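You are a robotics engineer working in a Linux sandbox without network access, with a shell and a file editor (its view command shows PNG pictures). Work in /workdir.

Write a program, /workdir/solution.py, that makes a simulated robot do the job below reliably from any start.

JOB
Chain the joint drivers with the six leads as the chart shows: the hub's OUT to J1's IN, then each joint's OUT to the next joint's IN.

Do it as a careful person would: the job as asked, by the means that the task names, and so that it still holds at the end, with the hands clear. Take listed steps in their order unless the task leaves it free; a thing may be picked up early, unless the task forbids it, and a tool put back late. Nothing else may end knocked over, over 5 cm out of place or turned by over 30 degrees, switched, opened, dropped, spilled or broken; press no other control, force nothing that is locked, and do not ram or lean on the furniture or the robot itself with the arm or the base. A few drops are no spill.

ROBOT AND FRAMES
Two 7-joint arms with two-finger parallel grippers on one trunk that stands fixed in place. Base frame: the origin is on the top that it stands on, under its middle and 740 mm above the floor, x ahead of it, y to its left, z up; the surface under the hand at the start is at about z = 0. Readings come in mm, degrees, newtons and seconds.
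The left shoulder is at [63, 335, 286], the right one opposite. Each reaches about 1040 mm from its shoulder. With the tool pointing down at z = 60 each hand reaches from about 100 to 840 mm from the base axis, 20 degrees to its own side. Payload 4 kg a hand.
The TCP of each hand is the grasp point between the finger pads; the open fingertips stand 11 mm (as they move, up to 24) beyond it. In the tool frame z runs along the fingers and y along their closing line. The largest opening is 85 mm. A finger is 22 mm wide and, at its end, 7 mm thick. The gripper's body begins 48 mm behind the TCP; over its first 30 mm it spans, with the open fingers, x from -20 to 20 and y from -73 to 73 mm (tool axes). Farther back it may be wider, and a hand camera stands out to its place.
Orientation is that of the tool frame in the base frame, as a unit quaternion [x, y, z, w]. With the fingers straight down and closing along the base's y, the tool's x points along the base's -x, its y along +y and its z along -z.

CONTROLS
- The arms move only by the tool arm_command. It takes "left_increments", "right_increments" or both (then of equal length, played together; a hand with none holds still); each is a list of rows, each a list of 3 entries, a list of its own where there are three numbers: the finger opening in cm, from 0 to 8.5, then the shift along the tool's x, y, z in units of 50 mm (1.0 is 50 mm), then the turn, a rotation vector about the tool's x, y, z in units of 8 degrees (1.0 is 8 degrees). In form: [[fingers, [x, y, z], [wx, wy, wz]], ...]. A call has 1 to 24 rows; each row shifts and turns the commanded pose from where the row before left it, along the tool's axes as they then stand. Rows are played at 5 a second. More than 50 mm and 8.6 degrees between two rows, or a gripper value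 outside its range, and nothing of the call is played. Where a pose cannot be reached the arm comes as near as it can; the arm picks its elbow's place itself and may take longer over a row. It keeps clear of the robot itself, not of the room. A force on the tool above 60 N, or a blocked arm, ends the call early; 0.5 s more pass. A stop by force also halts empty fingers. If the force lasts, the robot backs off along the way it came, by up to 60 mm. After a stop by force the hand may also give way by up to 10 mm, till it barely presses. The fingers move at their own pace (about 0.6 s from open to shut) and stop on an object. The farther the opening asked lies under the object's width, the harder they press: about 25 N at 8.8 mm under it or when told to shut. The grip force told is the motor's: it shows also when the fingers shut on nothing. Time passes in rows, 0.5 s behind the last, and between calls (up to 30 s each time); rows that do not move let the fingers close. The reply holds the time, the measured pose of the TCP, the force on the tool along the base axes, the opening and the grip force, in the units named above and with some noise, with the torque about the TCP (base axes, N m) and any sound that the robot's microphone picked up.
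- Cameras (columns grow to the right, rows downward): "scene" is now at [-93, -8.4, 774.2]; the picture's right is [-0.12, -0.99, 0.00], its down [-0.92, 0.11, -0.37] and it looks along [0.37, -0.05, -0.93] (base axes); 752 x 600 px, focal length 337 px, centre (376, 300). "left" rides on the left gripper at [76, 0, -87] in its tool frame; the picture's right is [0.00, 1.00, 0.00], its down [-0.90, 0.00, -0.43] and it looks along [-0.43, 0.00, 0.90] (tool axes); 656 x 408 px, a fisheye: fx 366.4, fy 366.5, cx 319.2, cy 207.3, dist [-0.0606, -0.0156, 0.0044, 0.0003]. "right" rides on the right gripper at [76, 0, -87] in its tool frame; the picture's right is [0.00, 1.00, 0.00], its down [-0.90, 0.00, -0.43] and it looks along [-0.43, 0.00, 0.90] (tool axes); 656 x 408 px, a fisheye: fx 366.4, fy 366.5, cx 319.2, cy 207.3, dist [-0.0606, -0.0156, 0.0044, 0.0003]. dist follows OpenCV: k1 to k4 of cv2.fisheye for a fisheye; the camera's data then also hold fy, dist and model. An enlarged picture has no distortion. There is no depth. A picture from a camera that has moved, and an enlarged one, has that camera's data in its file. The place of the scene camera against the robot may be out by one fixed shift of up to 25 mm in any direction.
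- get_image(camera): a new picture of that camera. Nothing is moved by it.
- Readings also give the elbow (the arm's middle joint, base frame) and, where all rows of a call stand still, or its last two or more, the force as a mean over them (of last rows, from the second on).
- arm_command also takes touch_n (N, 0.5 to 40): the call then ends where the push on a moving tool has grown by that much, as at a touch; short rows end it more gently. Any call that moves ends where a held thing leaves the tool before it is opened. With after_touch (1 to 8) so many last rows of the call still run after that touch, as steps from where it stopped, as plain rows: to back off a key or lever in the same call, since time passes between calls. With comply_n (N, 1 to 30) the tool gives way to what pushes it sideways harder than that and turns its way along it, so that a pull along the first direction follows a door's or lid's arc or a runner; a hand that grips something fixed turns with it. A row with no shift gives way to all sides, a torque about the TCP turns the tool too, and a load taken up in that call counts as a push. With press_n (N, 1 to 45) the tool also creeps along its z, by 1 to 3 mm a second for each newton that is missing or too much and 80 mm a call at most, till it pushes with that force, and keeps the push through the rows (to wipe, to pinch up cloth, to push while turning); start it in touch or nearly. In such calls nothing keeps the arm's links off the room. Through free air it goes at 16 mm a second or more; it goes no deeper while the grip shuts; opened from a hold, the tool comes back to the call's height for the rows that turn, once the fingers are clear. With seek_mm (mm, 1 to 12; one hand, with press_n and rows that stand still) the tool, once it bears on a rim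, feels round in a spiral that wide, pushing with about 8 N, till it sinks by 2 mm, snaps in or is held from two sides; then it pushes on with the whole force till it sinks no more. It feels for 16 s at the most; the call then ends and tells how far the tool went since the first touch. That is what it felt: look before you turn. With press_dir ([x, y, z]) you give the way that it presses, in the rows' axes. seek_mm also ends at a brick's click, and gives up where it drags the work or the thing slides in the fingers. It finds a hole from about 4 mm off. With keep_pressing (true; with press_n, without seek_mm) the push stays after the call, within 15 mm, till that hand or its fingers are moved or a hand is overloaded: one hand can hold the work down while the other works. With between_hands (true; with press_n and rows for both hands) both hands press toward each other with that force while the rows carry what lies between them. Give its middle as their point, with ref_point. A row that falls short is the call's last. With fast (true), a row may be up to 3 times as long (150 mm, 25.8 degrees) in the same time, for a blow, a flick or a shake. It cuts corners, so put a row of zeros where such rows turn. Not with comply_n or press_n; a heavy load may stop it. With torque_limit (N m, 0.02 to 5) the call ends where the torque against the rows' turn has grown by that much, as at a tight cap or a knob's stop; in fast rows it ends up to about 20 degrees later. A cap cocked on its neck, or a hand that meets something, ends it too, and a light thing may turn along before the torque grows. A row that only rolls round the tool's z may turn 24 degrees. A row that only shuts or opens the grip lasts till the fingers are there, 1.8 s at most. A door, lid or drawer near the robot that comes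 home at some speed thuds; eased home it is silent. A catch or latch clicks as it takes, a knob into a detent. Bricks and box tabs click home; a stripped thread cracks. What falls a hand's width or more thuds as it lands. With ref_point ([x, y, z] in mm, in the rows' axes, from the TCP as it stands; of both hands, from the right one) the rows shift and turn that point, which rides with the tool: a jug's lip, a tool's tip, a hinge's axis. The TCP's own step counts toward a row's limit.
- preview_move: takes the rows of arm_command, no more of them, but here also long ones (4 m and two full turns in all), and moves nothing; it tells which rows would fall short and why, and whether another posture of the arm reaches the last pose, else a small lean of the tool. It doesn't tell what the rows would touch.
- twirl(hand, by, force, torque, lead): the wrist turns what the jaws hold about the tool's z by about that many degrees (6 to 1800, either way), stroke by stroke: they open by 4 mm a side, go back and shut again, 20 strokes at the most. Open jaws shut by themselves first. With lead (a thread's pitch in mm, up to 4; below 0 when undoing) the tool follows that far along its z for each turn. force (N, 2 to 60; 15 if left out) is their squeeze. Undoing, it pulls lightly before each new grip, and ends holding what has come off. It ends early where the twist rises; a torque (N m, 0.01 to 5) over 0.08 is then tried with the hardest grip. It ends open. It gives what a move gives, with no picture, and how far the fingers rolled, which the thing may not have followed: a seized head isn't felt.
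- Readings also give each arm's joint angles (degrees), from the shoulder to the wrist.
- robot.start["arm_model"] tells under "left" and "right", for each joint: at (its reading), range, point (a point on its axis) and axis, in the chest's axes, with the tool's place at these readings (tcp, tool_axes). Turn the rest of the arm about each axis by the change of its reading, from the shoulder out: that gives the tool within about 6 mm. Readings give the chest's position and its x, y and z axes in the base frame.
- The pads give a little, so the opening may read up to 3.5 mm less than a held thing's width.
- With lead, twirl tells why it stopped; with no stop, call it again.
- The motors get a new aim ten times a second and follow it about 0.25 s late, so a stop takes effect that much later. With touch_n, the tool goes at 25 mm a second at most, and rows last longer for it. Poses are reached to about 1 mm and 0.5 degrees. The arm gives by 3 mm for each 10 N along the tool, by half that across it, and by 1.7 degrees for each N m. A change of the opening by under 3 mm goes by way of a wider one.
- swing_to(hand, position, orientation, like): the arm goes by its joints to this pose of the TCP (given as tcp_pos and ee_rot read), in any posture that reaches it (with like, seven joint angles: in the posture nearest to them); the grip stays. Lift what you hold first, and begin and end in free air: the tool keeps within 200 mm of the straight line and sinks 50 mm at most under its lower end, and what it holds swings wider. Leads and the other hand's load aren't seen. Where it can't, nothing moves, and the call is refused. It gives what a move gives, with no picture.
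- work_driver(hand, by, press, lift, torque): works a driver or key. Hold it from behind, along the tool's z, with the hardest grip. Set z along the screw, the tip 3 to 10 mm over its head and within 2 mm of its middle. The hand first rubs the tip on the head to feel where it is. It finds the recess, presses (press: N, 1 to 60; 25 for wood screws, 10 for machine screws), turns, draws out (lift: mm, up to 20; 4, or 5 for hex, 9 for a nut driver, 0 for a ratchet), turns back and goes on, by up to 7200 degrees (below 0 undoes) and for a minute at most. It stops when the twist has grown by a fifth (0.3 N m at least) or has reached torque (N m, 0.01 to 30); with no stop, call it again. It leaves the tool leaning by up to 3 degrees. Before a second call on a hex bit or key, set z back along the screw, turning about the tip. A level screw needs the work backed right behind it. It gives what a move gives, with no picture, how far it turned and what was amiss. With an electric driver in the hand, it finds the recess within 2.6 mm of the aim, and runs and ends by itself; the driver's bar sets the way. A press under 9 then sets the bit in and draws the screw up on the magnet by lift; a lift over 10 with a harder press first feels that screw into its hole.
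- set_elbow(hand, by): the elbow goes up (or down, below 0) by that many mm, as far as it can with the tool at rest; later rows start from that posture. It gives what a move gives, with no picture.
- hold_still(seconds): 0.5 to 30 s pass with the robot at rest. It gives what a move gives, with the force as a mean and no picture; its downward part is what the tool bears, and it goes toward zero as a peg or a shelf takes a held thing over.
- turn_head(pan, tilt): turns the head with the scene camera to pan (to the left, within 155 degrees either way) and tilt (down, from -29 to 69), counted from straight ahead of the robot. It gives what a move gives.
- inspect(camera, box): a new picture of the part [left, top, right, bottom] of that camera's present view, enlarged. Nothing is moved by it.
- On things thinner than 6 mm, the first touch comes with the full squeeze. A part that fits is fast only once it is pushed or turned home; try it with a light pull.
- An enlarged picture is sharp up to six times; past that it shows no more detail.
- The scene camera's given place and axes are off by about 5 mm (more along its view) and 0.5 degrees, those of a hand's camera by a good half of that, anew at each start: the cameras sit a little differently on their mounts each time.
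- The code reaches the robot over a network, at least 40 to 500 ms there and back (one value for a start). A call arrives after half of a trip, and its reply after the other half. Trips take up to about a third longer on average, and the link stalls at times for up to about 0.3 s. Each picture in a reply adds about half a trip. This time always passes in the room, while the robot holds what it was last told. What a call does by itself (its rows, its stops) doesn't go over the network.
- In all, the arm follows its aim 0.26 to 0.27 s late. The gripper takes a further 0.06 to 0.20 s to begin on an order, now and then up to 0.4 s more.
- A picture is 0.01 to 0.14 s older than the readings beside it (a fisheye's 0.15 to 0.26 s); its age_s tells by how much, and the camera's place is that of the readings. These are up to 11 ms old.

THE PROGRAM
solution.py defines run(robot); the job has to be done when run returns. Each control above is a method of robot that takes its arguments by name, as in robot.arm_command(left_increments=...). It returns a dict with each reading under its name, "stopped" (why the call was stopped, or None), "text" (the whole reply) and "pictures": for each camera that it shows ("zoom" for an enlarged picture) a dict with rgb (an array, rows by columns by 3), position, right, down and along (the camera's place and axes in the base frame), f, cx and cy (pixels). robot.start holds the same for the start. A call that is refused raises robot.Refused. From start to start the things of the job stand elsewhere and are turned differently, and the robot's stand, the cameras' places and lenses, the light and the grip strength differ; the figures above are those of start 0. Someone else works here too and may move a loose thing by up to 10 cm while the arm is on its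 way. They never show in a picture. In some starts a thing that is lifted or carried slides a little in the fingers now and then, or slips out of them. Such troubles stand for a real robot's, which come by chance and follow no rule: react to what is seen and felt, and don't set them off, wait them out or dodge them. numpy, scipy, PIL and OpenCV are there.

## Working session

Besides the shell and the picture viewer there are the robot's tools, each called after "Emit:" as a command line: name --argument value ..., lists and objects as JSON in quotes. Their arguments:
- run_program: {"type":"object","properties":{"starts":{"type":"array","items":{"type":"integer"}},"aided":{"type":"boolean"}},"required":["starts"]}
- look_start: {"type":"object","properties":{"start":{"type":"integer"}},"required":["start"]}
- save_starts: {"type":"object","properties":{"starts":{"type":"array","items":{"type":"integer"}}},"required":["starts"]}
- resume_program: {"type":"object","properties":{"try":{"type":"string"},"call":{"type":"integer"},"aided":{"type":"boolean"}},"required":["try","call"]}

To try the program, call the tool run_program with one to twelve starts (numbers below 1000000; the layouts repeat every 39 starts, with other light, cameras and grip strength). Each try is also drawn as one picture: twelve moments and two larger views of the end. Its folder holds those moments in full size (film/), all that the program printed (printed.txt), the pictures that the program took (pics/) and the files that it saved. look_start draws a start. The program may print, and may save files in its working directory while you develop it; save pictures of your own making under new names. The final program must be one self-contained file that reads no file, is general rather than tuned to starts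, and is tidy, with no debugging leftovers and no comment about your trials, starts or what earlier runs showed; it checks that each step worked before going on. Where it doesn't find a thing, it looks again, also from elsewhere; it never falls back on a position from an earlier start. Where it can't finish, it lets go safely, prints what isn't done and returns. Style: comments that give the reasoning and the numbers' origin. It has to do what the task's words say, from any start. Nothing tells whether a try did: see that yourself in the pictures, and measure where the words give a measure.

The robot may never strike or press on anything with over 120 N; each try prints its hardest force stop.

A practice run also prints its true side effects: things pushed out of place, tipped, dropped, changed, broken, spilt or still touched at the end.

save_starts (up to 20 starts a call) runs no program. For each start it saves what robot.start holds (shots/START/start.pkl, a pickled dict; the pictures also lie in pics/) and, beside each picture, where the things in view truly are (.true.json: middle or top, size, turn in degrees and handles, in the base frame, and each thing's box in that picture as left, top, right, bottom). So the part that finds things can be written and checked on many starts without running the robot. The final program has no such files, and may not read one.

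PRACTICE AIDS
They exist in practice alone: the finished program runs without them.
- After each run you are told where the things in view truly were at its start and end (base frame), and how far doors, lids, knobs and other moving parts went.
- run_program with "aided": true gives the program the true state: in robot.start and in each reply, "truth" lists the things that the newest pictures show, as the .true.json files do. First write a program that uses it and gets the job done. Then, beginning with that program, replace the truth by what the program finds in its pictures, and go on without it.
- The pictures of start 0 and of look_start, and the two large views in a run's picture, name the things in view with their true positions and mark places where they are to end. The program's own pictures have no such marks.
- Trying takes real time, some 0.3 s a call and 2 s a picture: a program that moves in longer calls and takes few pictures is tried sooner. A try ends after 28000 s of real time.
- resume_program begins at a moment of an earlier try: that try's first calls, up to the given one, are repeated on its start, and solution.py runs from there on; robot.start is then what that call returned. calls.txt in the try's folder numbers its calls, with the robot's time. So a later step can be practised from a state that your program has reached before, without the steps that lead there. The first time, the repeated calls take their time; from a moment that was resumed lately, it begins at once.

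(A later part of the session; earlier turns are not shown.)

View /workdir/tmp/m1.jpg

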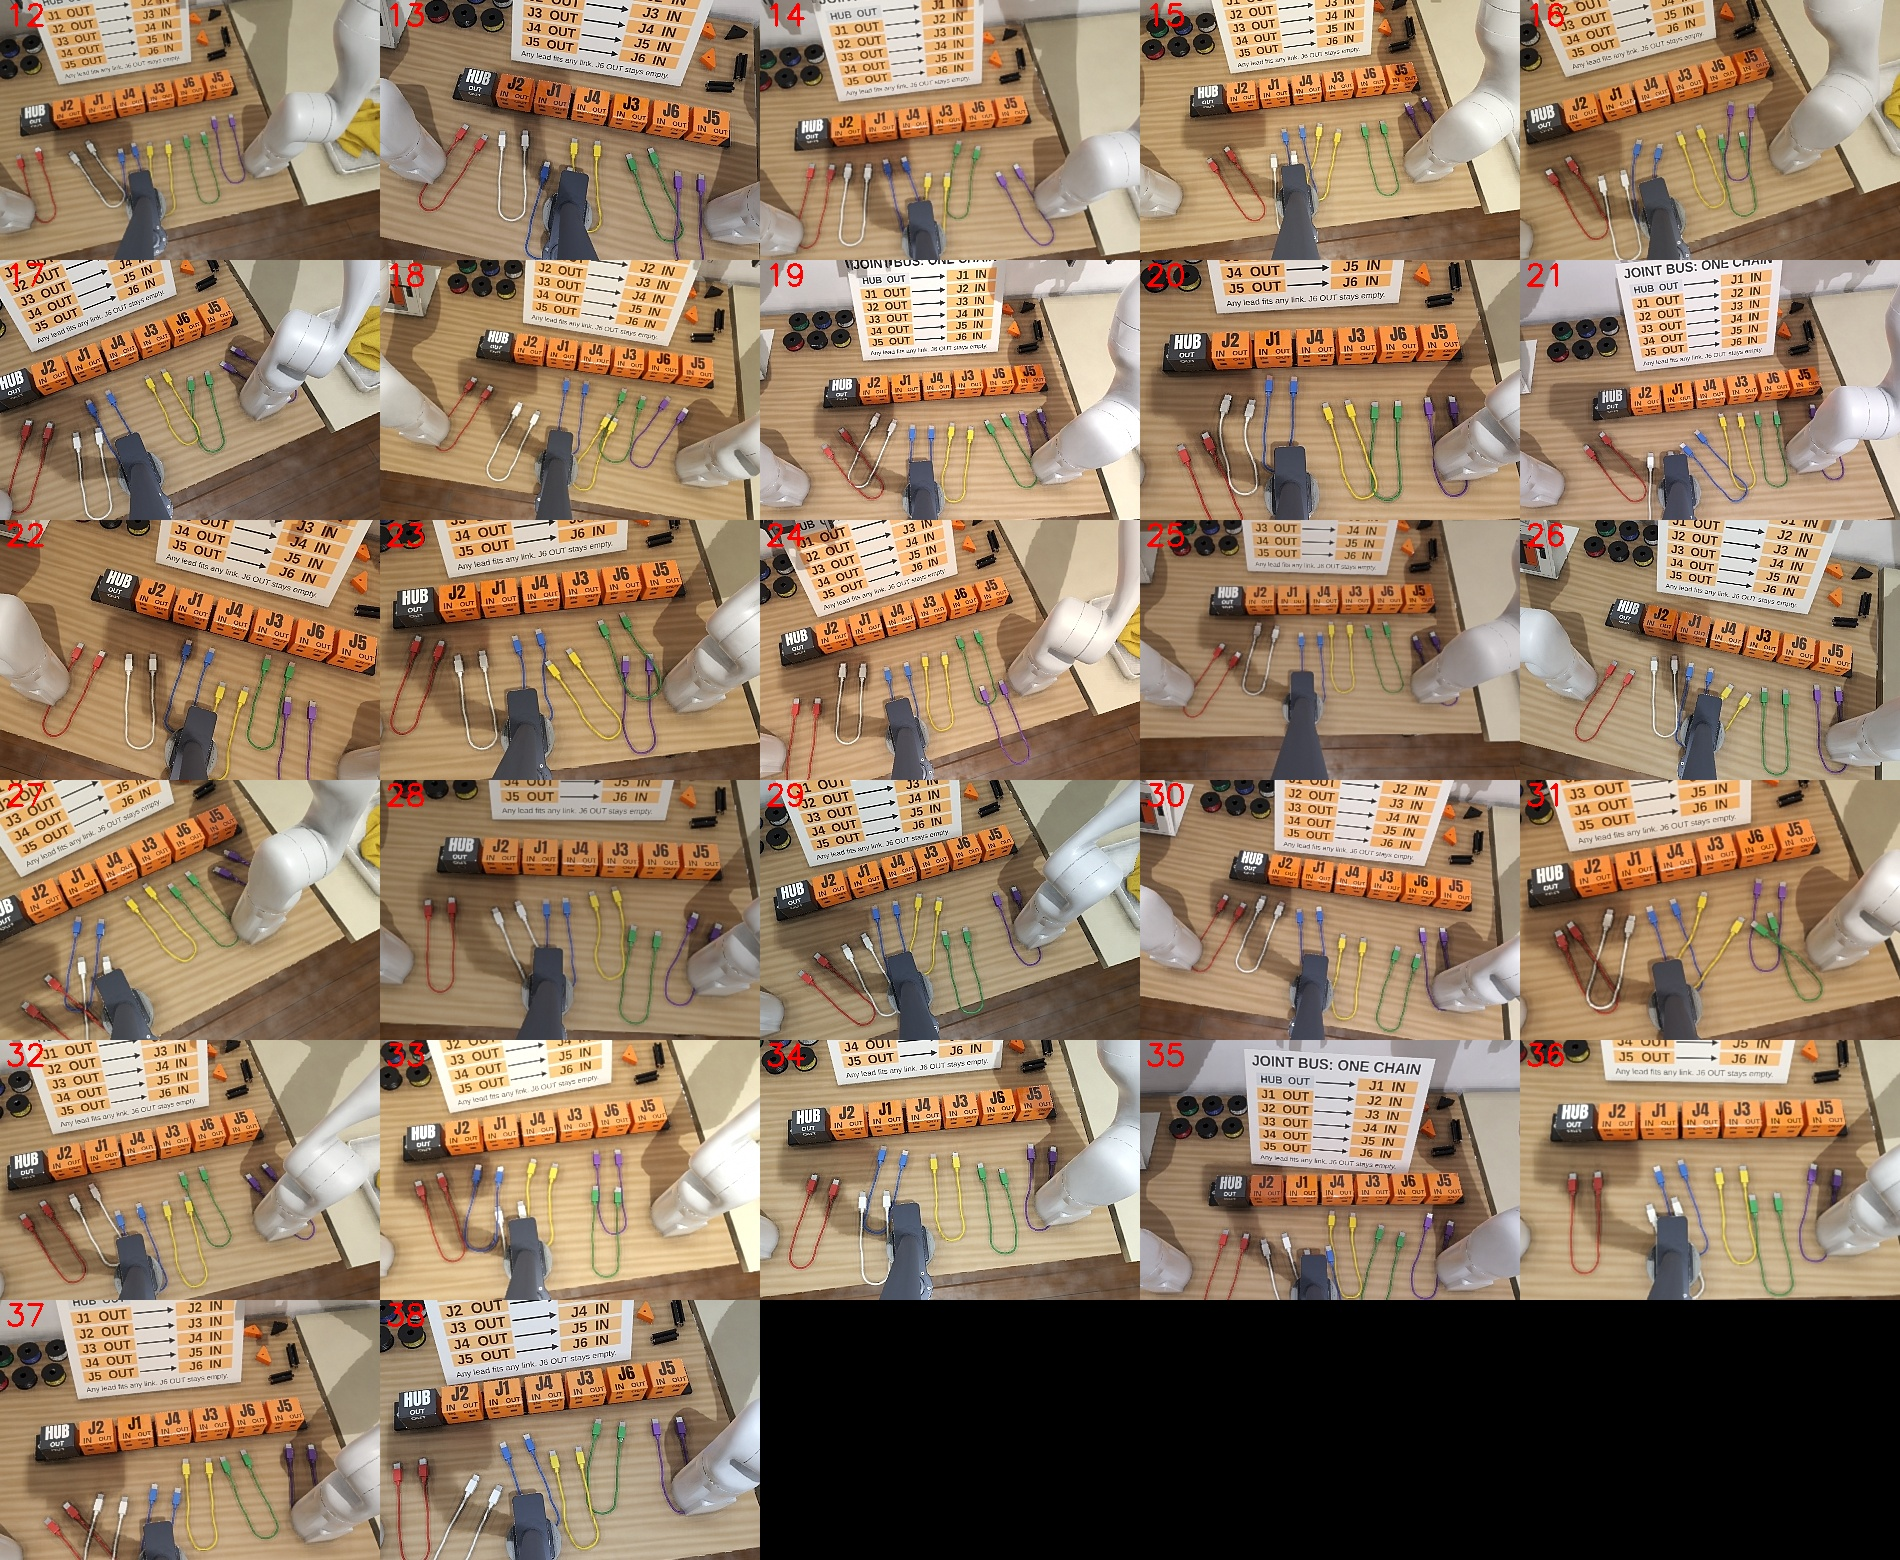

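```bash
cd /workdir; cat > lib0.py <<'E'
import numpy as np, cv2, pickle
from scipy.spatial.transform import Rotation as Rot
DOWN = np.diag([-1.0, 1.0, -1.0])
def Rz(a): return Rot.from_euler('z', a, degrees=True).as_matrix()
def Ry(a): return Rot.from_euler('y', a, degrees=True).as_matrix()
def Rx(a): return Rot.from_euler('x', a, degrees=True).as_matrix()
class Bot:
    def __init__(s, robot):
        s.r = robot; s.last = robot.start; s.grip = {h: min(8.5,robot.start[h+'_grip_width']/10) for h in ('left','right')}; s.n=0
    def pose(s, h):
        return np.array(s.last[h+'_tcp_pos'], float), Rot.from_quat(s.last[h+'_ee_rot']).as_matrix()
    def rows(s, h, p1, R1, step=40, turn=7, p0=None, R0=None):
        if p0 is None: p0, R0 = s.pose(h)
        p1=np.array(p1,float)
        rv = Rot.from_matrix(R0.T @ R1).as_rotvec()
        n = max(1, int(np.ceil(max(np.linalg.norm(p1-p0)/step, np.degrees(np.linalg.norm(rv))/turn))))
        out=[]; R=R0
        for i in range(n):
            out.append([s.grip[h], (R.T@(p1-p0)/n/50).tolist(), (np.degrees(rv)/n/8).tolist()])
            R = R @ Rot.from_rotvec(rv/n).as_matrix()
        return out
    def move(s, h, p1, R1, step=40, turn=7, **kw):
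        rows = s.rows(h,p1,R1,step,turn)
        for i in range(0,len(rows),24):
            s.last = s.r.arm_command(**{h+'_increments': rows[i:i+24]}, **kw)
            if s.last['stopped']: break
        p,R = s.pose(h)
        print('move',h,np.round(p1,1),'->',p,'rot err %.2f'%np.degrees(Rot.from_matrix(R.T@R1).magnitude()),s.last['stopped'],s.last[h+'_contact_force'],s.last[h+'_grip_width'],s.last[h+'_joint angles'],'t',s.last['t'])
        return s.last
    def fingers(s,h,w,n=4):
        s.grip[h]=w/10
        s.last = s.r.arm_command(**{h+'_increments': [[w/10,[0,0,0],[0,0,0]]]*n})
        print('fingers',w,s.last[h+'_grip_width'],s.last[h+'_finger_force'],s.last[h+'_contact_force'])
    def pic(s,cam,name,box=None):
        r = s.r.get_image(camera=cam) if box is None else s.r.inspect(camera=cam,box=box)
        pickle.dump(r,open(name+'.pkl','wb'))
        p=list(r['pictures'].values())[0]
        cv2.imwrite(name+'.png',p['rgb'][:,:,::-1])
        return r
E
cat lib0.py > solution.py; cat >> solution.py <<'E'
def run(robot):
    b=Bot(robot)
    r=b.pic('scene','z0',[230,220,400,340])
    print(r['text'], r.keys())
    b.pic('scene','z1',[300,280,440,440])
    b.move('right',[300,-350,300],DOWN)
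    print(b.last['text'], b.last.keys(), b.last['pictures'].keys())
    b.move('left',[400,80,330],DOWN)
    b.move('left',[260,80,250],DOWN)
    b.pic('left','l0')
    b.move('left',[250,80,100],DOWN)
    b.pic('left','l1')
    b.move('left',[260,80,50],DOWN)
    b.pic('left','l2')
    b.pic('left','l2z',[200,0,460,200])
    b.move('left',[250,80,100],DOWN)
    b.move('left',[150,80,100],DOWN)
    b.pic('left','l3')
    b.pic('left','l3z',[200,0,460,200])
    b.pic('scene','s3')
    b.move('right',[250,-200,250],DOWN@Rz(0))
    b.move('right',[250,-200,200],Rz(90)@DOWN)
    b.pic('right','r0')
    b.move('right',[250,-200,200],Rz(90)@Ry(-50)@DOWN)
    b.pic('right','r1')
E
```

```text
(no output)
```

Emit:
run_program --starts '[0]' --aided true

```text
start 0: the program ran to its end; ended at 28 s after 21 calls; force stops 0; side effects: none; picture: runs/004_start0/film.png
truly, at the start (base frame, mm): red lead middle [40.0, 149.0, 6.0]; red plug middle [115.0, 219.0, 7.0], turned -66.0 degrees; red plug middle [147.0, 184.0, 7.0], turned -61.0 degrees; white lead middle [47.0, 111.0, 3.0]; white plug middle [157.0, 106.0, 7.0], turned -106.0 degrees; white plug middle [138.0, 59.0, 7.0], turned -99.0 degrees; blue lead middle [95.0, -31.0, 3.0]; blue plug middle [199.0, -1.0, 7.0], turned -88.0 degrees; blue plug middle [201.0, -53.0, 7.0], turned -88.0 degrees; yellow lead middle [74.0, -109.0, 3.0]; yellow plug middle [181.0, -95.0, 7.0], turned -97.0 degrees; yellow plug middle [175.0, -147.0, 7.0], turned -97.0 degrees; green lead middle [122.0, -219.0, 3.0]; green plug middle [228.0, -199.0, 7.0], turned -94.0 degrees; green plug middle [225.0, -251.0, 7.0], turned -94.0 degrees; purple lead middle [123.0, -362.0, 3.0]
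truly, at the end (base frame, mm): red lead middle [40.0, 149.0, 6.0]; red plug middle [115.0, 219.0, 7.0], turned -66.0 degrees; red plug middle [147.0, 184.0, 7.0], turned -61.0 degrees; white lead middle [47.0, 111.0, 3.0]; white plug middle [157.0, 106.0, 7.0], turned -106.0 degrees; white plug middle [138.0, 59.0, 7.0], turned -99.0 degrees; blue lead middle [95.0, -31.0, 3.0]; blue plug middle [199.0, -1.0, 7.0], turned -88.0 degrees; blue plug middle [201.0, -53.0, 7.0], turned -88.0 degrees; yellow lead middle [74.0, -109.0, 3.0]; yellow plug middle [181.0, -95.0, 7.0], turned -97.0 degrees; yellow plug middle [175.0, -147.0, 7.0], turned -97.0 degrees; green lead middle [122.0, -219.0, 3.0]; green plug middle [228.0, -199.0, 7.0], turned -94.0 degrees; green plug middle [225.0, -251.0, 7.0], turned -94.0 degrees; purple lead middle [123.0, -362.0, 3.0]
rot: [-0.001, 1.0, 0.0, 0.0]
left_contact_force: [0.1, -0.1, -0.2]
left_ft_torque: [0.05, -0.01, 0.02]
left_grip_width: 85.1
left_finger_force: 0.1
left_joint angles: [28.0, 41.3, -15.4, 51.3, 10.1, 88.4, 140.0]
left_elbow: [307.2, 205.6, 604.1]
right_tcp_pos: [301.0, -351.0, 297.7]
right_ee_rot: [-0.001, 1.0, -0.002, 0.003]
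right_contact_force: [1.0, 0.7, 0.0]
right_ft_torque: [0.0, 0.01, 0.01]
right_grip_width: 85.2
right_finger_force: 0.1
right_joint angles: [94.5, 24.1, 129.2, 117.1, -18.9, 78.9, -139.1]
right_elbow: [62.8, -151.7, 668.3]
right joints allow a turn about the tool's z of: [90.0, -340.0]
chest position: [-0.1, 0.1, 285.8]
chest axes: [[1.0, 0.0, 0.0], [0.0, 1.0, 0.0], [0.0, 0.0, 1.0]]
head pan, tilt: [-7.1, 68.0] dict_keys(['stopped', 'text', 't', 'left_tcp_pos', 'left_ee_rot', 'left_contact_force', 'left_ft_torque', 'left_grip_width', 'left_finger_force', 'left_joint angles', 'left_elbow', 'right_tcp_pos', 'right_ee_rot', 'right_contact_force', 'right_ft_torque', 'right_grip_width', 'right_finger_force', 'right_joint angles', 'right_elbow', "right joints allow a turn about the tool's z of", 'chest position', 'chest axes', 'head pan, tilt', 'truth', 'pictures']) dict_keys([])
move left [400  80 330] -> [400.9  81.1 329.1] rot err 0.20 None [0.2, 1.2, 0.8] 85.1 [21.8, 16.6, -19.4, 83.8, 5.5, 80.4, 138.6] t 5.5
move left [260  80 250] -> [257.9  80.3 250.3] rot err 0.11 None [0.0, 1.0, 0.4] 85.1 [28.5, 6.7, -25.3, 111.4, 3.3, 62.5, 124.7] t 7.6
move left [250  80 100] -> [249.9  81.   99.6] rot err 0.11 None [-0.6, -0.1, 0.7] 85.1 [36.8, 22.7, -19.9, 127.3, 14.3, 32.1, 112.5] t 10.1
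move left [260  80  50] -> [257.1  77.7  52.5] rot err 0.36 None [-10.5, -1.7, 7.2] 86.8 [40.8, 30.2, -14.9, 128.7, 19.8, 23.4, 107.9] t 12.2
move left [250  80 100] -> [253.1  81.3  96.4] rot err 0.34 None [0.0, 0.6, 0.3] 85.1 [35.4, 23.4, -20.9, 127.5, 15.5, 31.3, 112.0] t 14.8
move left [150  80 100] -> [148.2  80.3 100.6] rot err 0.34 None [-0.4, -0.2, -0.1] 85.1 [52.8, 18.1, -21.2, 135.6, 13.7, 27.9, 94.8] t 16.5
move right [ 250 -200  250] -> [ 249.2 -201.2  251.2] rot err 0.38 None [0.2, 0.3, -0.2] 85.2 [109.5, 44.2, 128.2, 125.3, -33.1, 86.2, -149.4] t 20.5
move right [ 250 -200  200] -> [ 249.4 -198.2  200.9] rot err 0.62 None [-0.3, 0.3, -0.9] 85.2 [126.7, 18.2, 113.2, 132.1, -20.4, 57.4, -91.4] t 24.1
move right [ 250 -200  200] -> [ 250.2 -199.2  201. ] rot err 0.17 None [-0.1, -0.5, -0.3] 85.2 [136.7, -14.6, 171.1, 145.0, -43.4, 62.0, -20.3] t 27.4
```

```bash
cd /workdir/runs/004_start0; ls . pics film; cat calls.txt | cut -c1-200 | head -30; head -c 1800 printed.txt; python3 - <<'E'
import cv2,numpy as np
ims=[cv2.imread(f'{n}.png') for n in ['l0','l1','l2','l3','r0','r1']]
cv2.imwrite('/workdir/tmp/a.png',np.vstack([np.hstack(ims[i:i+2]) for i in (0,2,4)]))
for n in ['z0','z1','l2z','l3z']: print(cv2.imread(n+'.png').shape)
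E
```

```text
.:
calls.txt
film
film.png
l0.pkl
l0.png
l1.pkl
l1.png
l2.pkl
l2.png
l2z.pkl
l2z.png
l3.pkl
l3.png
l3z.pkl
l3z.png
pics
printed.txt
r0.pkl
r0.png
r1.pkl
r1.png
s3.pkl
s3.png
solution.py
z0.pkl
z0.png
z1.pkl
z1.png

film:
00_0s.png
01_6s.png
02_6s.png
03_12s.png
04_12s.png
05_18s.png
06_18s.png
07_18s.png
08_18s.png
09_24s.png
10_24s.png
11_28s.png

pics:
000_left.json
000_left.png
000_right.json
000_right.png
000_scene.json
000_scene.png
001_zoom.json
001_zoom.png
002_zoom.json
002_zoom.png
007_left.json
007_left.png
009_left.json
009_left.png
012_left.json
012_left.png
013_zoom.json
013_zoom.png
016_left.json
016_left.png
017_zoom.json
017_zoom.png
019_scene.json
019_scene.png
023_right.json
023_right.png
025_right.json
025_right.png
1 0.3 s inspect
2 0.9 s inspect
3 3.4 s arm_command
4 5.5 s arm_command
5 7.6 s arm_command
6 8.0 s get_image
7 10.1 s arm_command
8 10.6 s get_image
9 12.2 s arm_command
10 12.6 s get_image
11 13.3 s inspect
12 14.8 s arm_command
13 16.5 s arm_command
14 16.9 s get_image
15 17.6 s inspect
16 18.2 s get_image
17 20.5 s arm_command
18 24.1 s arm_command
19 24.5 s get_image
20 27.4 s arm_command
21 27.8 s get_image
4.42 times; it has an f, cx and cy of its own dict_keys(['stopped', 'text', '4.42 times; it has an f, cx and cy of its own', 'truth', 'pictures'])
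move right [ 300 -350  300] -> [ 301.  -351.   297.7] rot err 0.43 None [1.0, 0.7, 0.0] 85.2 [94.5, 24.1, 129.2, 117.1, -18.9, 78.9, -139.1] t 3.4
t: 3.4
left_tcp_pos: [543.6, -1.6, 285.9]
left_ee_rot: [-0.001, 1.0, 0.0, 0.0]
left_contact_force: [0.1, -0.1, -0.2]
left_ft_torque: [0.05, -0.01, 0.02]
left_grip_width: 85.1
left_finger_force: 0.1
left_joint angles: [28.0, 41.3, -15.4, 51.3, 10.1, 88.4, 140.0]
left_elbow: [307.2, 205.6, 604.1]
right_tcp_pos: [301.0, -351.0, 297.7]
right_ee_rot: [-0.001, 1.0, -0.002, 0.003]
right_contact_force: [1.0, 0.7, 0.0]
right_ft_torque: [0.0, 0.01, 0.01]
right_grip_width: 85.2
right_finger_force: 0.1
right_joint angles: [94.5, 24.1, 129.2, 117.1, -18.9, 78.9, -139.1]
right_elbow: [62.8, -151.7, 668.3]
right joints allow a turn about the tool's z of: [90.0, -340.0]
chest position: [-0.1, 0.1, 285.8]
chest axes: [[1.0, 0.0, 0.0], [0.0, 1.0, 0.0], [0.0, 0.0, 1.0]]
head pan, tilt: [-7.1, 68.0] dict_keys(['stopped', 'text', 't', 'left_tcp_pos', 'left_ee_rot', 'left_contact_force', 'left_ft_torque', 'left_grip_width', 'left_finger_force', 'left_joint angles', 'left_elbow', 'right_tcp_pos', 'right_ee_rot', 'right_contact_force', 'right_ft_torque', 'right_grip_width', 'right_finger_force', 'right_joint angles', 'right_elbow', "right joints allow a turn about the tool's z of", 'chest position', 'chest axes', 'head pan, tilt', 'truth', 'pictures']) dict_keys([])
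move left [400  80 330] -> [400.9  81.1 329.1] rot err 0.20 None [0.2, 1.2, 0.8] 85.1 [21.8, 16.6, -19.4, 83.8, 5.5, 80.4, 138.6] t 5.5
move left [260  80 250] -> [257.9  80.3 250.3] rot err 0.11 None [0.0, 1.0, 0.4] 85.1 [28.5, 6.7, -25.3, 11(600, 752, 3)
(600, 752, 3)
(656, 656, 3)
(656, 656, 3)
```

View /workdir/tmp/a.png

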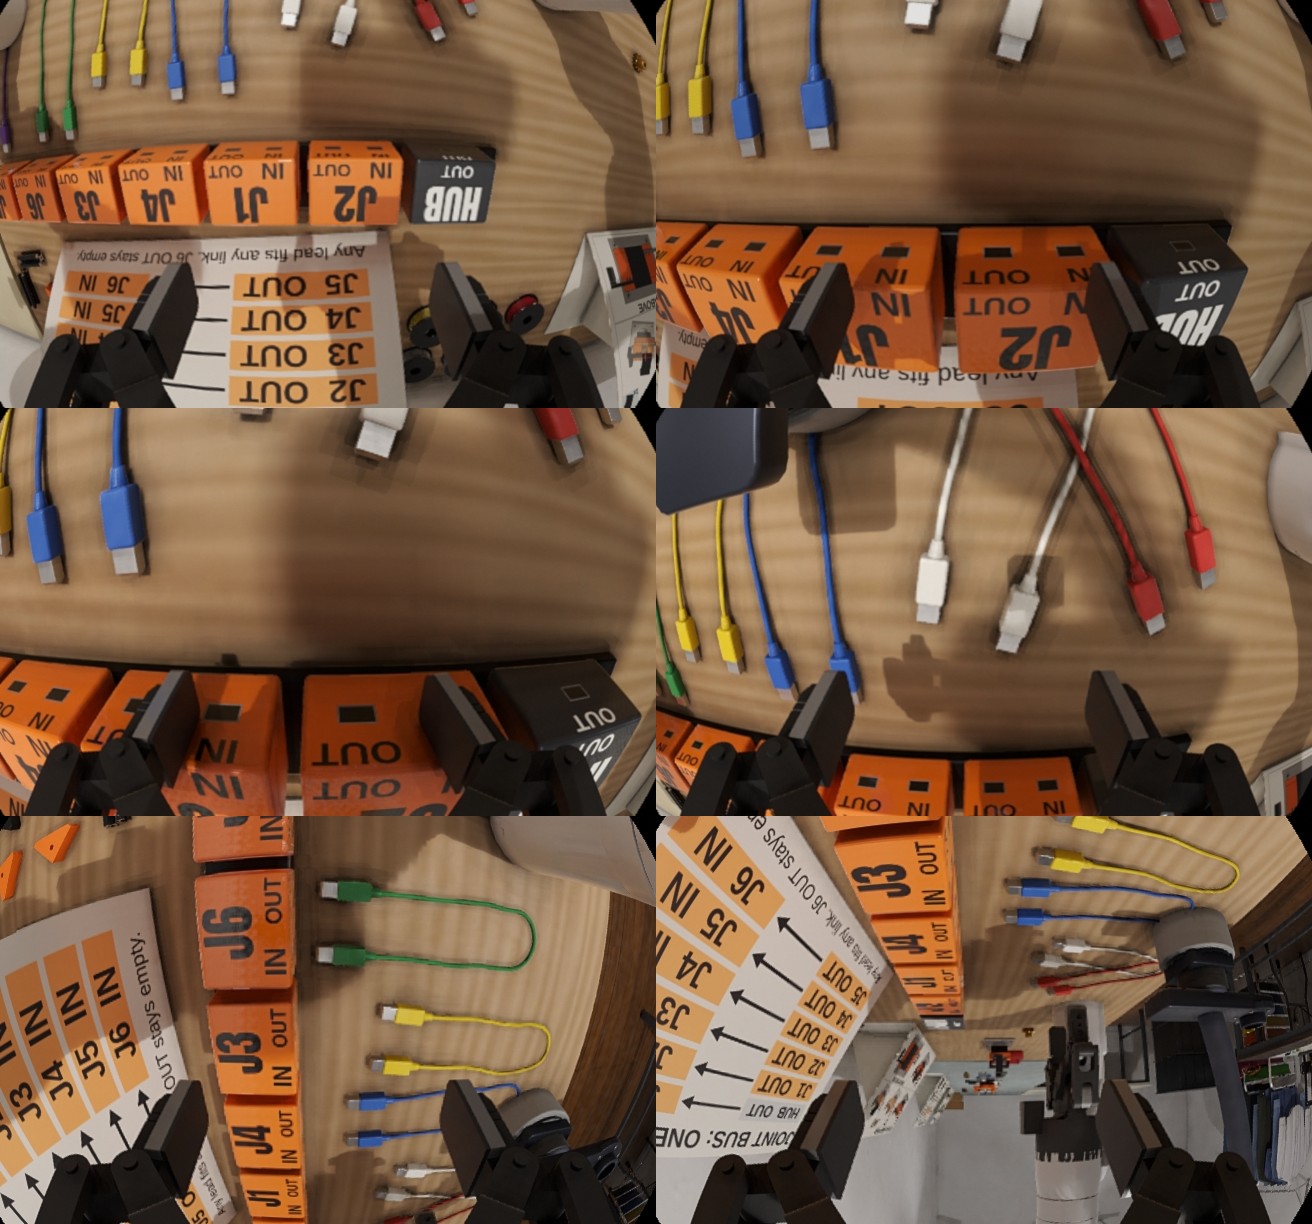

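View /workdir/runs/004_start0/film.png

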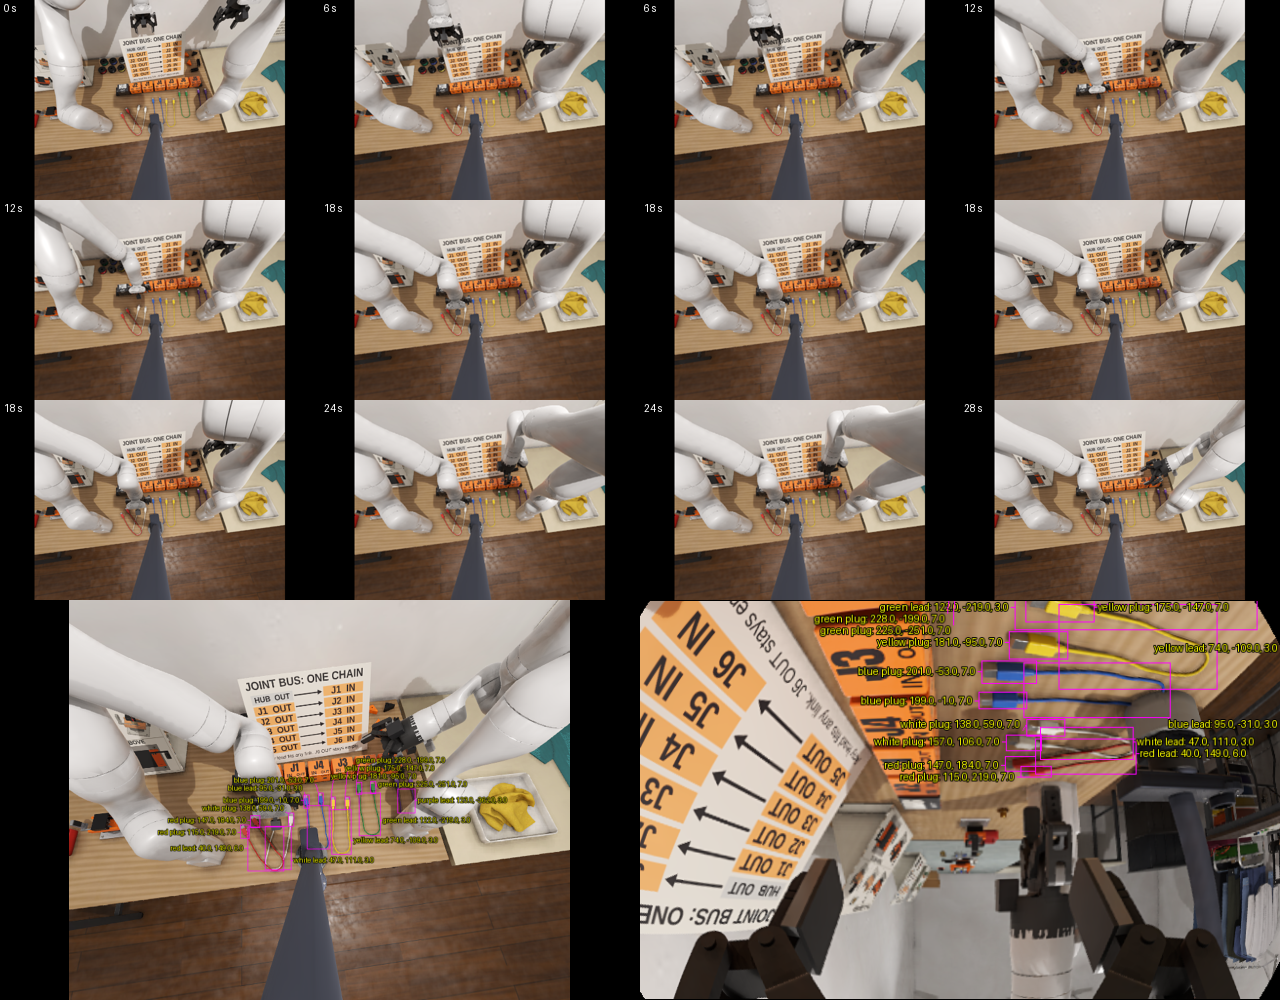

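```bash
cd /workdir/runs/004_start0; python3 - <<'E'
import cv2,numpy as np
ims=[cv2.imread(f'{n}.png') for n in ['z0','z1','l2z','l3z']]
ims=[cv2.copyMakeBorder(i,0,656-i.shape[0],0,752-i.shape[1],0) for i in ims]
cv2.imwrite('/workdir/tmp/a.jpg',np.vstack([np.hstack(ims[i:i+2]) for i in (0,2)]))
import pickle
for n in ['z0','l2z','l3z','r0']:
    r=pickle.load(open(n+'.pkl','rb')); print(r['text']); print({k:v for k,v in list(r['pictures'].values())[0].items() if k!='rgb'})
print(r['truth'])
E
```

```text
4.42 times; it has an f, cx and cy of its own
{'position': array([-93. ,  -8.4, 774.2]), 'right': array([-0.1243, -0.9922,  0.    ]), 'down': array([-0.9202,  0.1153, -0.3741]), 'along': array([ 0.3712, -0.0465, -0.9274]), 'f': 1490.5, 'cx': 645.8, 'cy': 388.5, 'age_s': 0.125}
2.04 times; it has an f, cx and cy of its own
{'position': array([180.5,  76.9, 139. ]), 'right': array([-4.0e-04,  1.0e+00,  4.7e-03]), 'down': array([ 0.9026, -0.0017,  0.4304]), 'along': array([ 0.4304,  0.0044, -0.9026]), 'f': 747.2, 'cx': 296.6, 'cy': 599.7, 'age_s': 0.231}
2.04 times; it has an f, cx and cy of its own
{'position': array([ 72.1,  78.7, 187.2]), 'right': array([-1.0e-04,  1.0e+00,  4.3e-03]), 'down': array([ 0.9029, -0.0018,  0.4299]), 'along': array([ 0.4299,  0.0039, -0.9029]), 'f': 747.2, 'cx': 296.6, 'cy': 599.7, 'age_s': 0.214}
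taken
{'position': array([ 249.6, -273.8,  287.1]), 'right': array([-0.9999,  0.0074,  0.0078]), 'down': array([0.0101, 0.8999, 0.4359]), 'along': array([-0.0037,  0.4359, -0.8999]), 'f': 366.4, 'cx': 319.2, 'cy': 207.3, 'fy': 366.5, 'dist': array([-0.0606, -0.0156,  0.0044,  0.0003]), 'model': 'fisheye', 'age_s': 0.185}
[{'name': 'red lead', 'centre': [40.0, 149.0, 6.0], 'corners': [[-24.0, 127.0, 6.0], [-5.0, 96.0, 6.0], [128.0, 173.0, 7.0], [95.0, 210.0, 7.0]], 'top_z': 7.0}, {'name': 'red plug', 'centre': [115.0, 219.0, 7.0], 'size': [15.0, 13.0, 48.0], 'yaw': -66.0, 'tilt': 90, 'foot_top_z': [0.0, 13.0]}, {'name': 'red plug', 'centre': [147.0, 184.0, 7.0], 'size': [15.0, 13.0, 48.0], 'yaw': -61.0, 'tilt': 90, 'foot_top_z': [0.0, 13.0]}, {'name': 'white lead', 'centre': [47.0, 111.0, 3.0], 'corners': [[-19.0, 110.0, 2.0], [117.0, 63.0, 7.0], [136.0, 112.0, 7.0], [-5.0, 150.0, 2.0]], 'top_z': 7.0}, {'name': 'white plug', 'centre': [157.0, 106.0, 7.0], 'size': [15.0, 13.0, 48.0], 'yaw': -106.0, 'tilt': 90, 'foot_top_z': [0.0, 13.0]}, {'name': 'white plug', 'centre': [138.0, 59.0, 7.0], 'size': [15.0, 13.0, 48.0], 'yaw': -99.0, 'tilt': 90, 'foot_top_z': [0.0, 13.0]}, {'name': 'blue lead', 'centre': [95.0, -31.0, 3.0], 'corners': [[30.0, -12.0, 2.0], [29.0, -54.0, 2.0], [179.0, -54.0, 7.0], [177.0, -2.0, 7.0]], 'top_z': 7.0}, {'name': 'blue plug', 'centre': [199.0, -1.0, 7.0], 'size': [15.0, 13.0, 48.0], 'yaw': -88.0, 'tilt': 90, 'foot_top_z': [0.0, 13.0]}, {'name': 'blue plug', 'centre': [201.0, -53.0, 7.0], 'size': [15.0, 13.0, 48.0], 'yaw': -88.0, 'tilt': 90, 'foot_top_z': [0.0, 13.0]}, {'name': 'yellow lead', 'centre': [74.0, -109.0, 3.0], 'corners': [[7.0, -121.0, 2.0], [153.0, -144.0, 7.0], [159.0, -93.0, 7.0], [9.0, -85.0, 2.0]], 'top_z': 7.0}, {'name': 'yellow plug',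 'centre': [181.0, -95.0, 7.0], 'size': [15.0, 13.0, 48.0], 'yaw': -97.0, 'tilt': 90, 'foot_top_z': [0.0, 13.0]}, {'name': 'yellow plug', 'centre': [175.0, -147.0, 7.0], 'size': [15.0, 13.0, 48.0], 'yaw': -97.0, 'tilt': 90, 'foot_top_z': [0.0, 13.0]}, {'name': 'green lead', 'centre': [122.0, -219.0, 3.0], 'corners': [[59.0, -238.0, 2.0], [203.0, -250.0, 7.0], [207.0, -198.0, 7.0], [60.0, -196.0, 2.0]], 'top_z': 7.0}, {'name': 'green plug', 'centre': [228.0, -199.0, 7.0], 'size': [15.0, 13.0, 48.0], 'yaw': -94.0, 'tilt': 90, 'foot_top_z': [0.0, 13.0]}, {'name': 'green plug', 'centre': [225.0, -251.0, 7.0], 'size': [15.0, 13.0, 48.0], 'yaw': -94.0, 'tilt': 90, 'foot_top_z': [0.0, 13.0]}, {'name': 'purple lead', 'centre': [123.0, -362.0, 3.0], 'corners': [[56.0, -377.0, 2.0], [204.0, -394.0, 7.0], [208.0, -342.0, 7.0], [58.0, -341.0, 2.0]], 'top_z': 7.0}]
```

View /workdir/tmp/a.jpg

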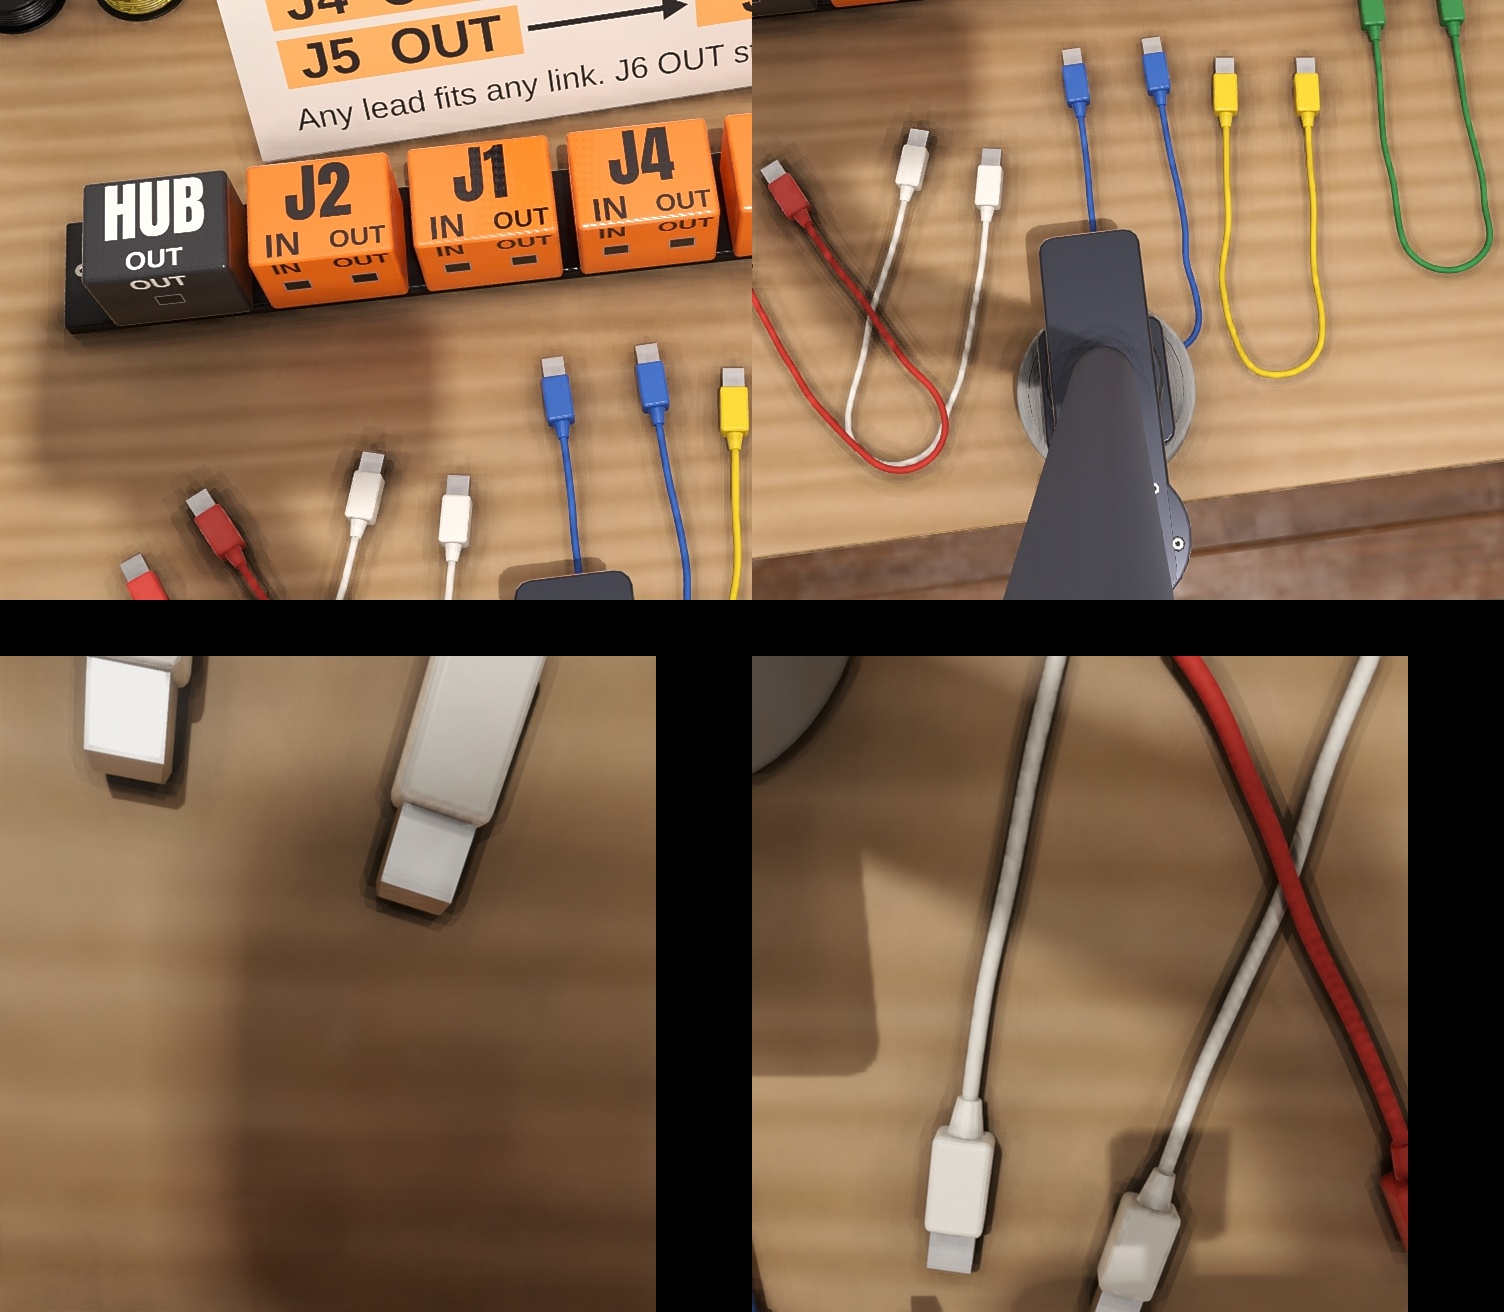

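```bash
cd /workdir; cat > cam.py <<'E'
import numpy as np, cv2, pickle, json
def project(p, P):
    d=np.asarray(P,float)-p['position']
    x,y,z=d@p['right'],d@p['down'],d@p['along']
    if 'dist' in p:
        r=np.hypot(x,y); th=np.arctan2(r,z); k=p['dist']; t2=th*th
        td=th*(1+t2*(k[0]+t2*(k[1]+t2*(k[2]+t2*k[3])))); s=td/np.maximum(r,1e-9)
        return np.stack([p['cx']+p['f']*x*s,p['cy']+p['fy']*y*s],-1)
    return np.stack([p['cx']+p['f']*x/z,p['cy']+p['f']*y/z],-1)
def ray(p,uv):
    uv=np.asarray(uv,float)
    x=(uv[...,0]-p['cx'])/p['f']; y=(uv[...,1]-p['cy'])/p.get('fy',p['f'])
    if 'dist' in p:
        td=np.hypot(x,y); th=td.copy(); k=p['dist']
        for _ in range(12):
            t2=th*th; th=td/(1+t2*(k[0]+t2*(k[1]+t2*(k[2]+t2*k[3]))))
        s=np.sin(th)/np.maximum(td,1e-9); x,y,z=x*s,y*s,np.cos(th)
    else: z=np.ones_like(x)
    d=x[...,None]*p['right']+y[...,None]*p['down']+z[...,None]*p['along']
    return d/np.linalg.norm(d,axis=-1,keepdims=True)
def hit(p,uv,axis,val):
    d=ray(p,uv); t=(val-p['position'][axis])/d[...,axis]
    return p['position']+t[...,None]*d
def tri(obs):
    A=np.zeros((3,3));b=np.zeros(3)
    for p,uv in obs:
        d=ray(p,uv); M=np.eye(3)-np.outer(d,d); A+=M; b+=M@p['position']
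    return np.linalg.solve(A,b)
def load(f):
    if f.endswith('.pkl'): return list(pickle.load(open(f,'rb'))['pictures'].values())[0]
    p={k:(np.array(v) if isinstance(v,list) else v) for k,v in json.load(open(f[:-4]+'.json')).items()}
    p['rgb']=cv2.imread(f)[:,:,::-1].copy(); return p
def ortho(p,o,u,v,w,h,res):
    i,j=np.meshgrid(np.arange(int(w/res)),np.arange(int(h/res)))
    P=np.array(o,float)+i[...,None]*res*np.array(u,float)+j[...,None]*res*np.array(v,float)
    m=project(p,P).astype(np.float32)
    return cv2.remap(p['rgb'],m[...,0],m[...,1],cv2.INTER_CUBIC)
E
cat lib0.py > solution.py; cat >> solution.py <<'E'
def run(robot):
    b=Bot(robot)
    b.move('right',[300,-400,300],DOWN)
    b.move('left',[400,80,330],DOWN)
    b.move('left',[220,100,250],DOWN)
    b.move('left',[220,100,60],DOWN)
    b.fingers('left',30)
    b.pic('left','a0')
    b.pic('left','a0z',[220,200,420,400])
    b.move('left',[220,100,120],DOWN)
    b.pic('left','a1')
    b.pic('left','a1z',[220,170,420,370])
    b.move('left',[220,160,60],DOWN)
    b.pic('left','a2')
    b.pic('left','a2z',[220,200,420,400])
    b.move('left',[220,160,60],Ry(-30)@DOWN)
    b.pic('left','a3')
    b.pic('left','a3z',[220,50,420,250])
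    b.move('left',[250,250,100],DOWN)
    b.move('left',[250,250,100],Rz(-90)@DOWN)
    b.move('left',[200,250,60],Rz(-90)@Ry(-35)@DOWN)
    b.pic('left','a4')
    b.move('left',[50,200,60],Rz(-90)@Ry(-35)@DOWN)
    b.pic('left','a5')
    b.move('left',[250,250,100],Rz(-90)@DOWN)
    b.move('left',[250,250,150],DOWN)
    b.move('right',[250,-250,150],DOWN)
    b.move('right',[250,-100,150],Rz(180.1)@DOWN)
    b.pic('right','a6')
    b.move('right',[220,-20,100],Rz(180.1)@Ry(-20)@DOWN)
    b.pic('right','a7')
E
```

```text
(no output)
```

Emit:
run_program --starts '[0]' --aided true

```text
start 0: the program ran to its end; ended at 46 s after 30 calls; force stops 0; side effects: none; picture: runs/005_start0/film.png
truly, at the start (base frame, mm): red lead middle [40.0, 149.0, 6.0]; red plug middle [115.0, 219.0, 7.0], turned -66.0 degrees; red plug middle [147.0, 184.0, 7.0], turned -61.0 degrees; white lead middle [47.0, 111.0, 3.0]; white plug middle [157.0, 106.0, 7.0], turned -106.0 degrees; white plug middle [138.0, 59.0, 7.0], turned -99.0 degrees; blue lead middle [95.0, -31.0, 3.0]; blue plug middle [199.0, -1.0, 7.0], turned -88.0 degrees; blue plug middle [201.0, -53.0, 7.0], turned -88.0 degrees; yellow lead middle [74.0, -109.0, 3.0]; yellow plug middle [181.0, -95.0, 7.0], turned -97.0 degrees; yellow plug middle [175.0, -147.0, 7.0], turned -97.0 degrees; green lead middle [122.0, -219.0, 3.0]; green plug middle [228.0, -199.0, 7.0], turned -94.0 degrees; green plug middle [225.0, -251.0, 7.0], turned -94.0 degrees; purple lead middle [123.0, -362.0, 3.0]
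truly, at the end (base frame, mm): red lead middle [40.0, 149.0, 6.0]; red plug middle [115.0, 219.0, 7.0], turned -66.0 degrees; red plug middle [147.0, 184.0, 7.0], turned -61.0 degrees; white lead middle [47.0, 111.0, 3.0]; white plug middle [157.0, 106.0, 7.0], turned -106.0 degrees; white plug middle [138.0, 59.0, 7.0], turned -99.0 degrees; blue lead middle [95.0, -31.0, 3.0]; blue plug middle [199.0, -1.0, 7.0], turned -88.0 degrees; blue plug middle [201.0, -53.0, 7.0], turned -88.0 degrees; yellow lead middle [74.0, -109.0, 3.0]; yellow plug middle [181.0, -95.0, 7.0], turned -97.0 degrees; yellow plug middle [175.0, -147.0, 7.0], turned -97.0 degrees; green lead middle [122.0, -219.0, 3.0]; green plug middle [228.0, -199.0, 7.0], turned -94.0 degrees; green plug middle [225.0, -251.0, 7.0], turned -94.0 degrees; purple lead middle [123.0, -362.0, 3.0]
move right [ 300 -400  300] -> [ 301.1 -401.   298.4] rot err 0.16 None [-0.5, -0.2, 0.1] 85.2 [84.5, 20.8, 126.8, 115.8, -17.1, 77.6, -132.0] t 2.0
move left [400  80 330] -> [400.5  81.4 328.9] rot err 0.28 None [0.3, 1.3, 0.9] 85.1 [21.8, 16.5, -19.4, 84.0, 5.5, 80.2, 138.6] t 4.0
move left [220 100 250] -> [217.8  99.8 251.1] rot err 0.43 None [-0.6, -0.3, 0.8] 85.1 [28.4, 1.1, -27.2, 116.7, 0.6, 62.5, 124.5] t 6.0
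move left [220 100  60] -> [221.1  98.6  60.7] rot err 0.41 None [-0.6, -0.2, 0.7] 85.1 [42.1, 26.4, -16.3, 135.2, 20.1, 20.6, 104.2] t 8.1
fingers 30 29.9 0.1 [-0.5, 0.0, -0.2]
move left [220 100 120] -> [219.2 100.5 118.1] rot err 0.32 None [0.0, -0.1, -0.9] 29.9 [34.3, 17.0, -24.9, 131.6, 12.7, 33.4, 110.9] t 13.1
move left [220 160  60] -> [218.7 160.1  61.1] rot err 0.34 None [-0.1, 0.9, -0.5] 29.9 [33.7, 23.2, -16.0, 143.7, 23.5, 15.2, 109.1] t 16.1
move left [220 160  60] -> [220.4 159.4  60.5] rot err 26.22 None [-0.2, 0.2, -0.5] 29.9 [15.2, 30.4, -47.1, 145.0, 67.4, 27.3, 58.1] t 19.7
move left [250 250 100] -> [249.6 251.9 101.7] rot err 0.34 None [0.3, -0.2, -0.9] 29.9 [-35.2, 48.7, -92.4, 143.9, 61.0, 58.8, 78.4] t 23.4
move left [250 250 100] -> [250.9 249.2 100.4] rot err 0.36 None [0.2, -0.1, 0.3] 29.9 [-28.8, 67.2, -106.2, 143.7, 63.6, 80.7, 154.3] t 27.0
move left [200 250  60] -> [248.3 248.4  97.7] rot err 32.57 None [0.3, 0.0, 0.5] 29.9 [-37.2, 43.0, -86.4, 144.7, 59.9, 49.2, 175.1] t 29.1
move left [ 50 200  60] -> [248.1 247.8  97.6] rot err 32.33 None [-1.0, -0.5, -0.3] 29.9 [-37.5, 43.0, -86.6, 144.9, 60.2, 48.8, 175.0] t 30.9
move left [250 250 100] -> [250.1 250.3 100.6] rot err 0.20 None [0.0, -0.3, 0.1] 29.9 [-34.8, 42.7, -86.8, 143.9, 59.2, 51.8, 173.2] t 32.8
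move left [250 250 150] -> [250.6 249.2 149.5] rot err 0.26 None [0.4, -0.2, -0.3] 29.9 [-48.9, 19.5, -85.7, 138.7, 29.0, 43.5, 121.4] t 36.3
move right [ 250 -250  150] -> [ 247.7 -247.8  151.5] rot err 0.20 None [0.0, 0.3, -0.1] 85.2 [96.4, 39.5, 113.1, 141.8, -40.9, 63.1, -136.2] t 38.6
move right [ 250 -100  150] -> [ 248.4 -194.   150.8] rot err 109.85 None [0.0, -0.1, 0.7] 85.2 [77.4, 84.8, 141.5, 137.6, -44.3, 117.3, -175.7] t 43.0
move right [220 -20 100] -> [ 247.1 -194.9  150.7] rot err 110.51 None [0.0, 0.5, 0.1] 85.2 [77.4, 84.7, 141.7, 137.8, -43.9, 117.2, -175.9] t 44.7
```

```bash
cd /workdir/runs/005_start0; python3 - <<'E'
import cv2,numpy as np
ims=[cv2.imread(f'{n}.png') for n in ['a0','a1','a2','a0z','a1z','a2z']]
print([i.shape for i in ims])
ims=[cv2.copyMakeBorder(i,0,0,0,656-i.shape[1],0) for i in ims]
cv2.imwrite('/workdir/tmp/a.jpg',np.vstack([np.hstack(ims[i:i+3]) for i in (0,3)]))
E
```

```text
[(408, 656, 3), (408, 656, 3), (408, 656, 3), (656, 656, 3), (656, 656, 3), (656, 656, 3)]
```

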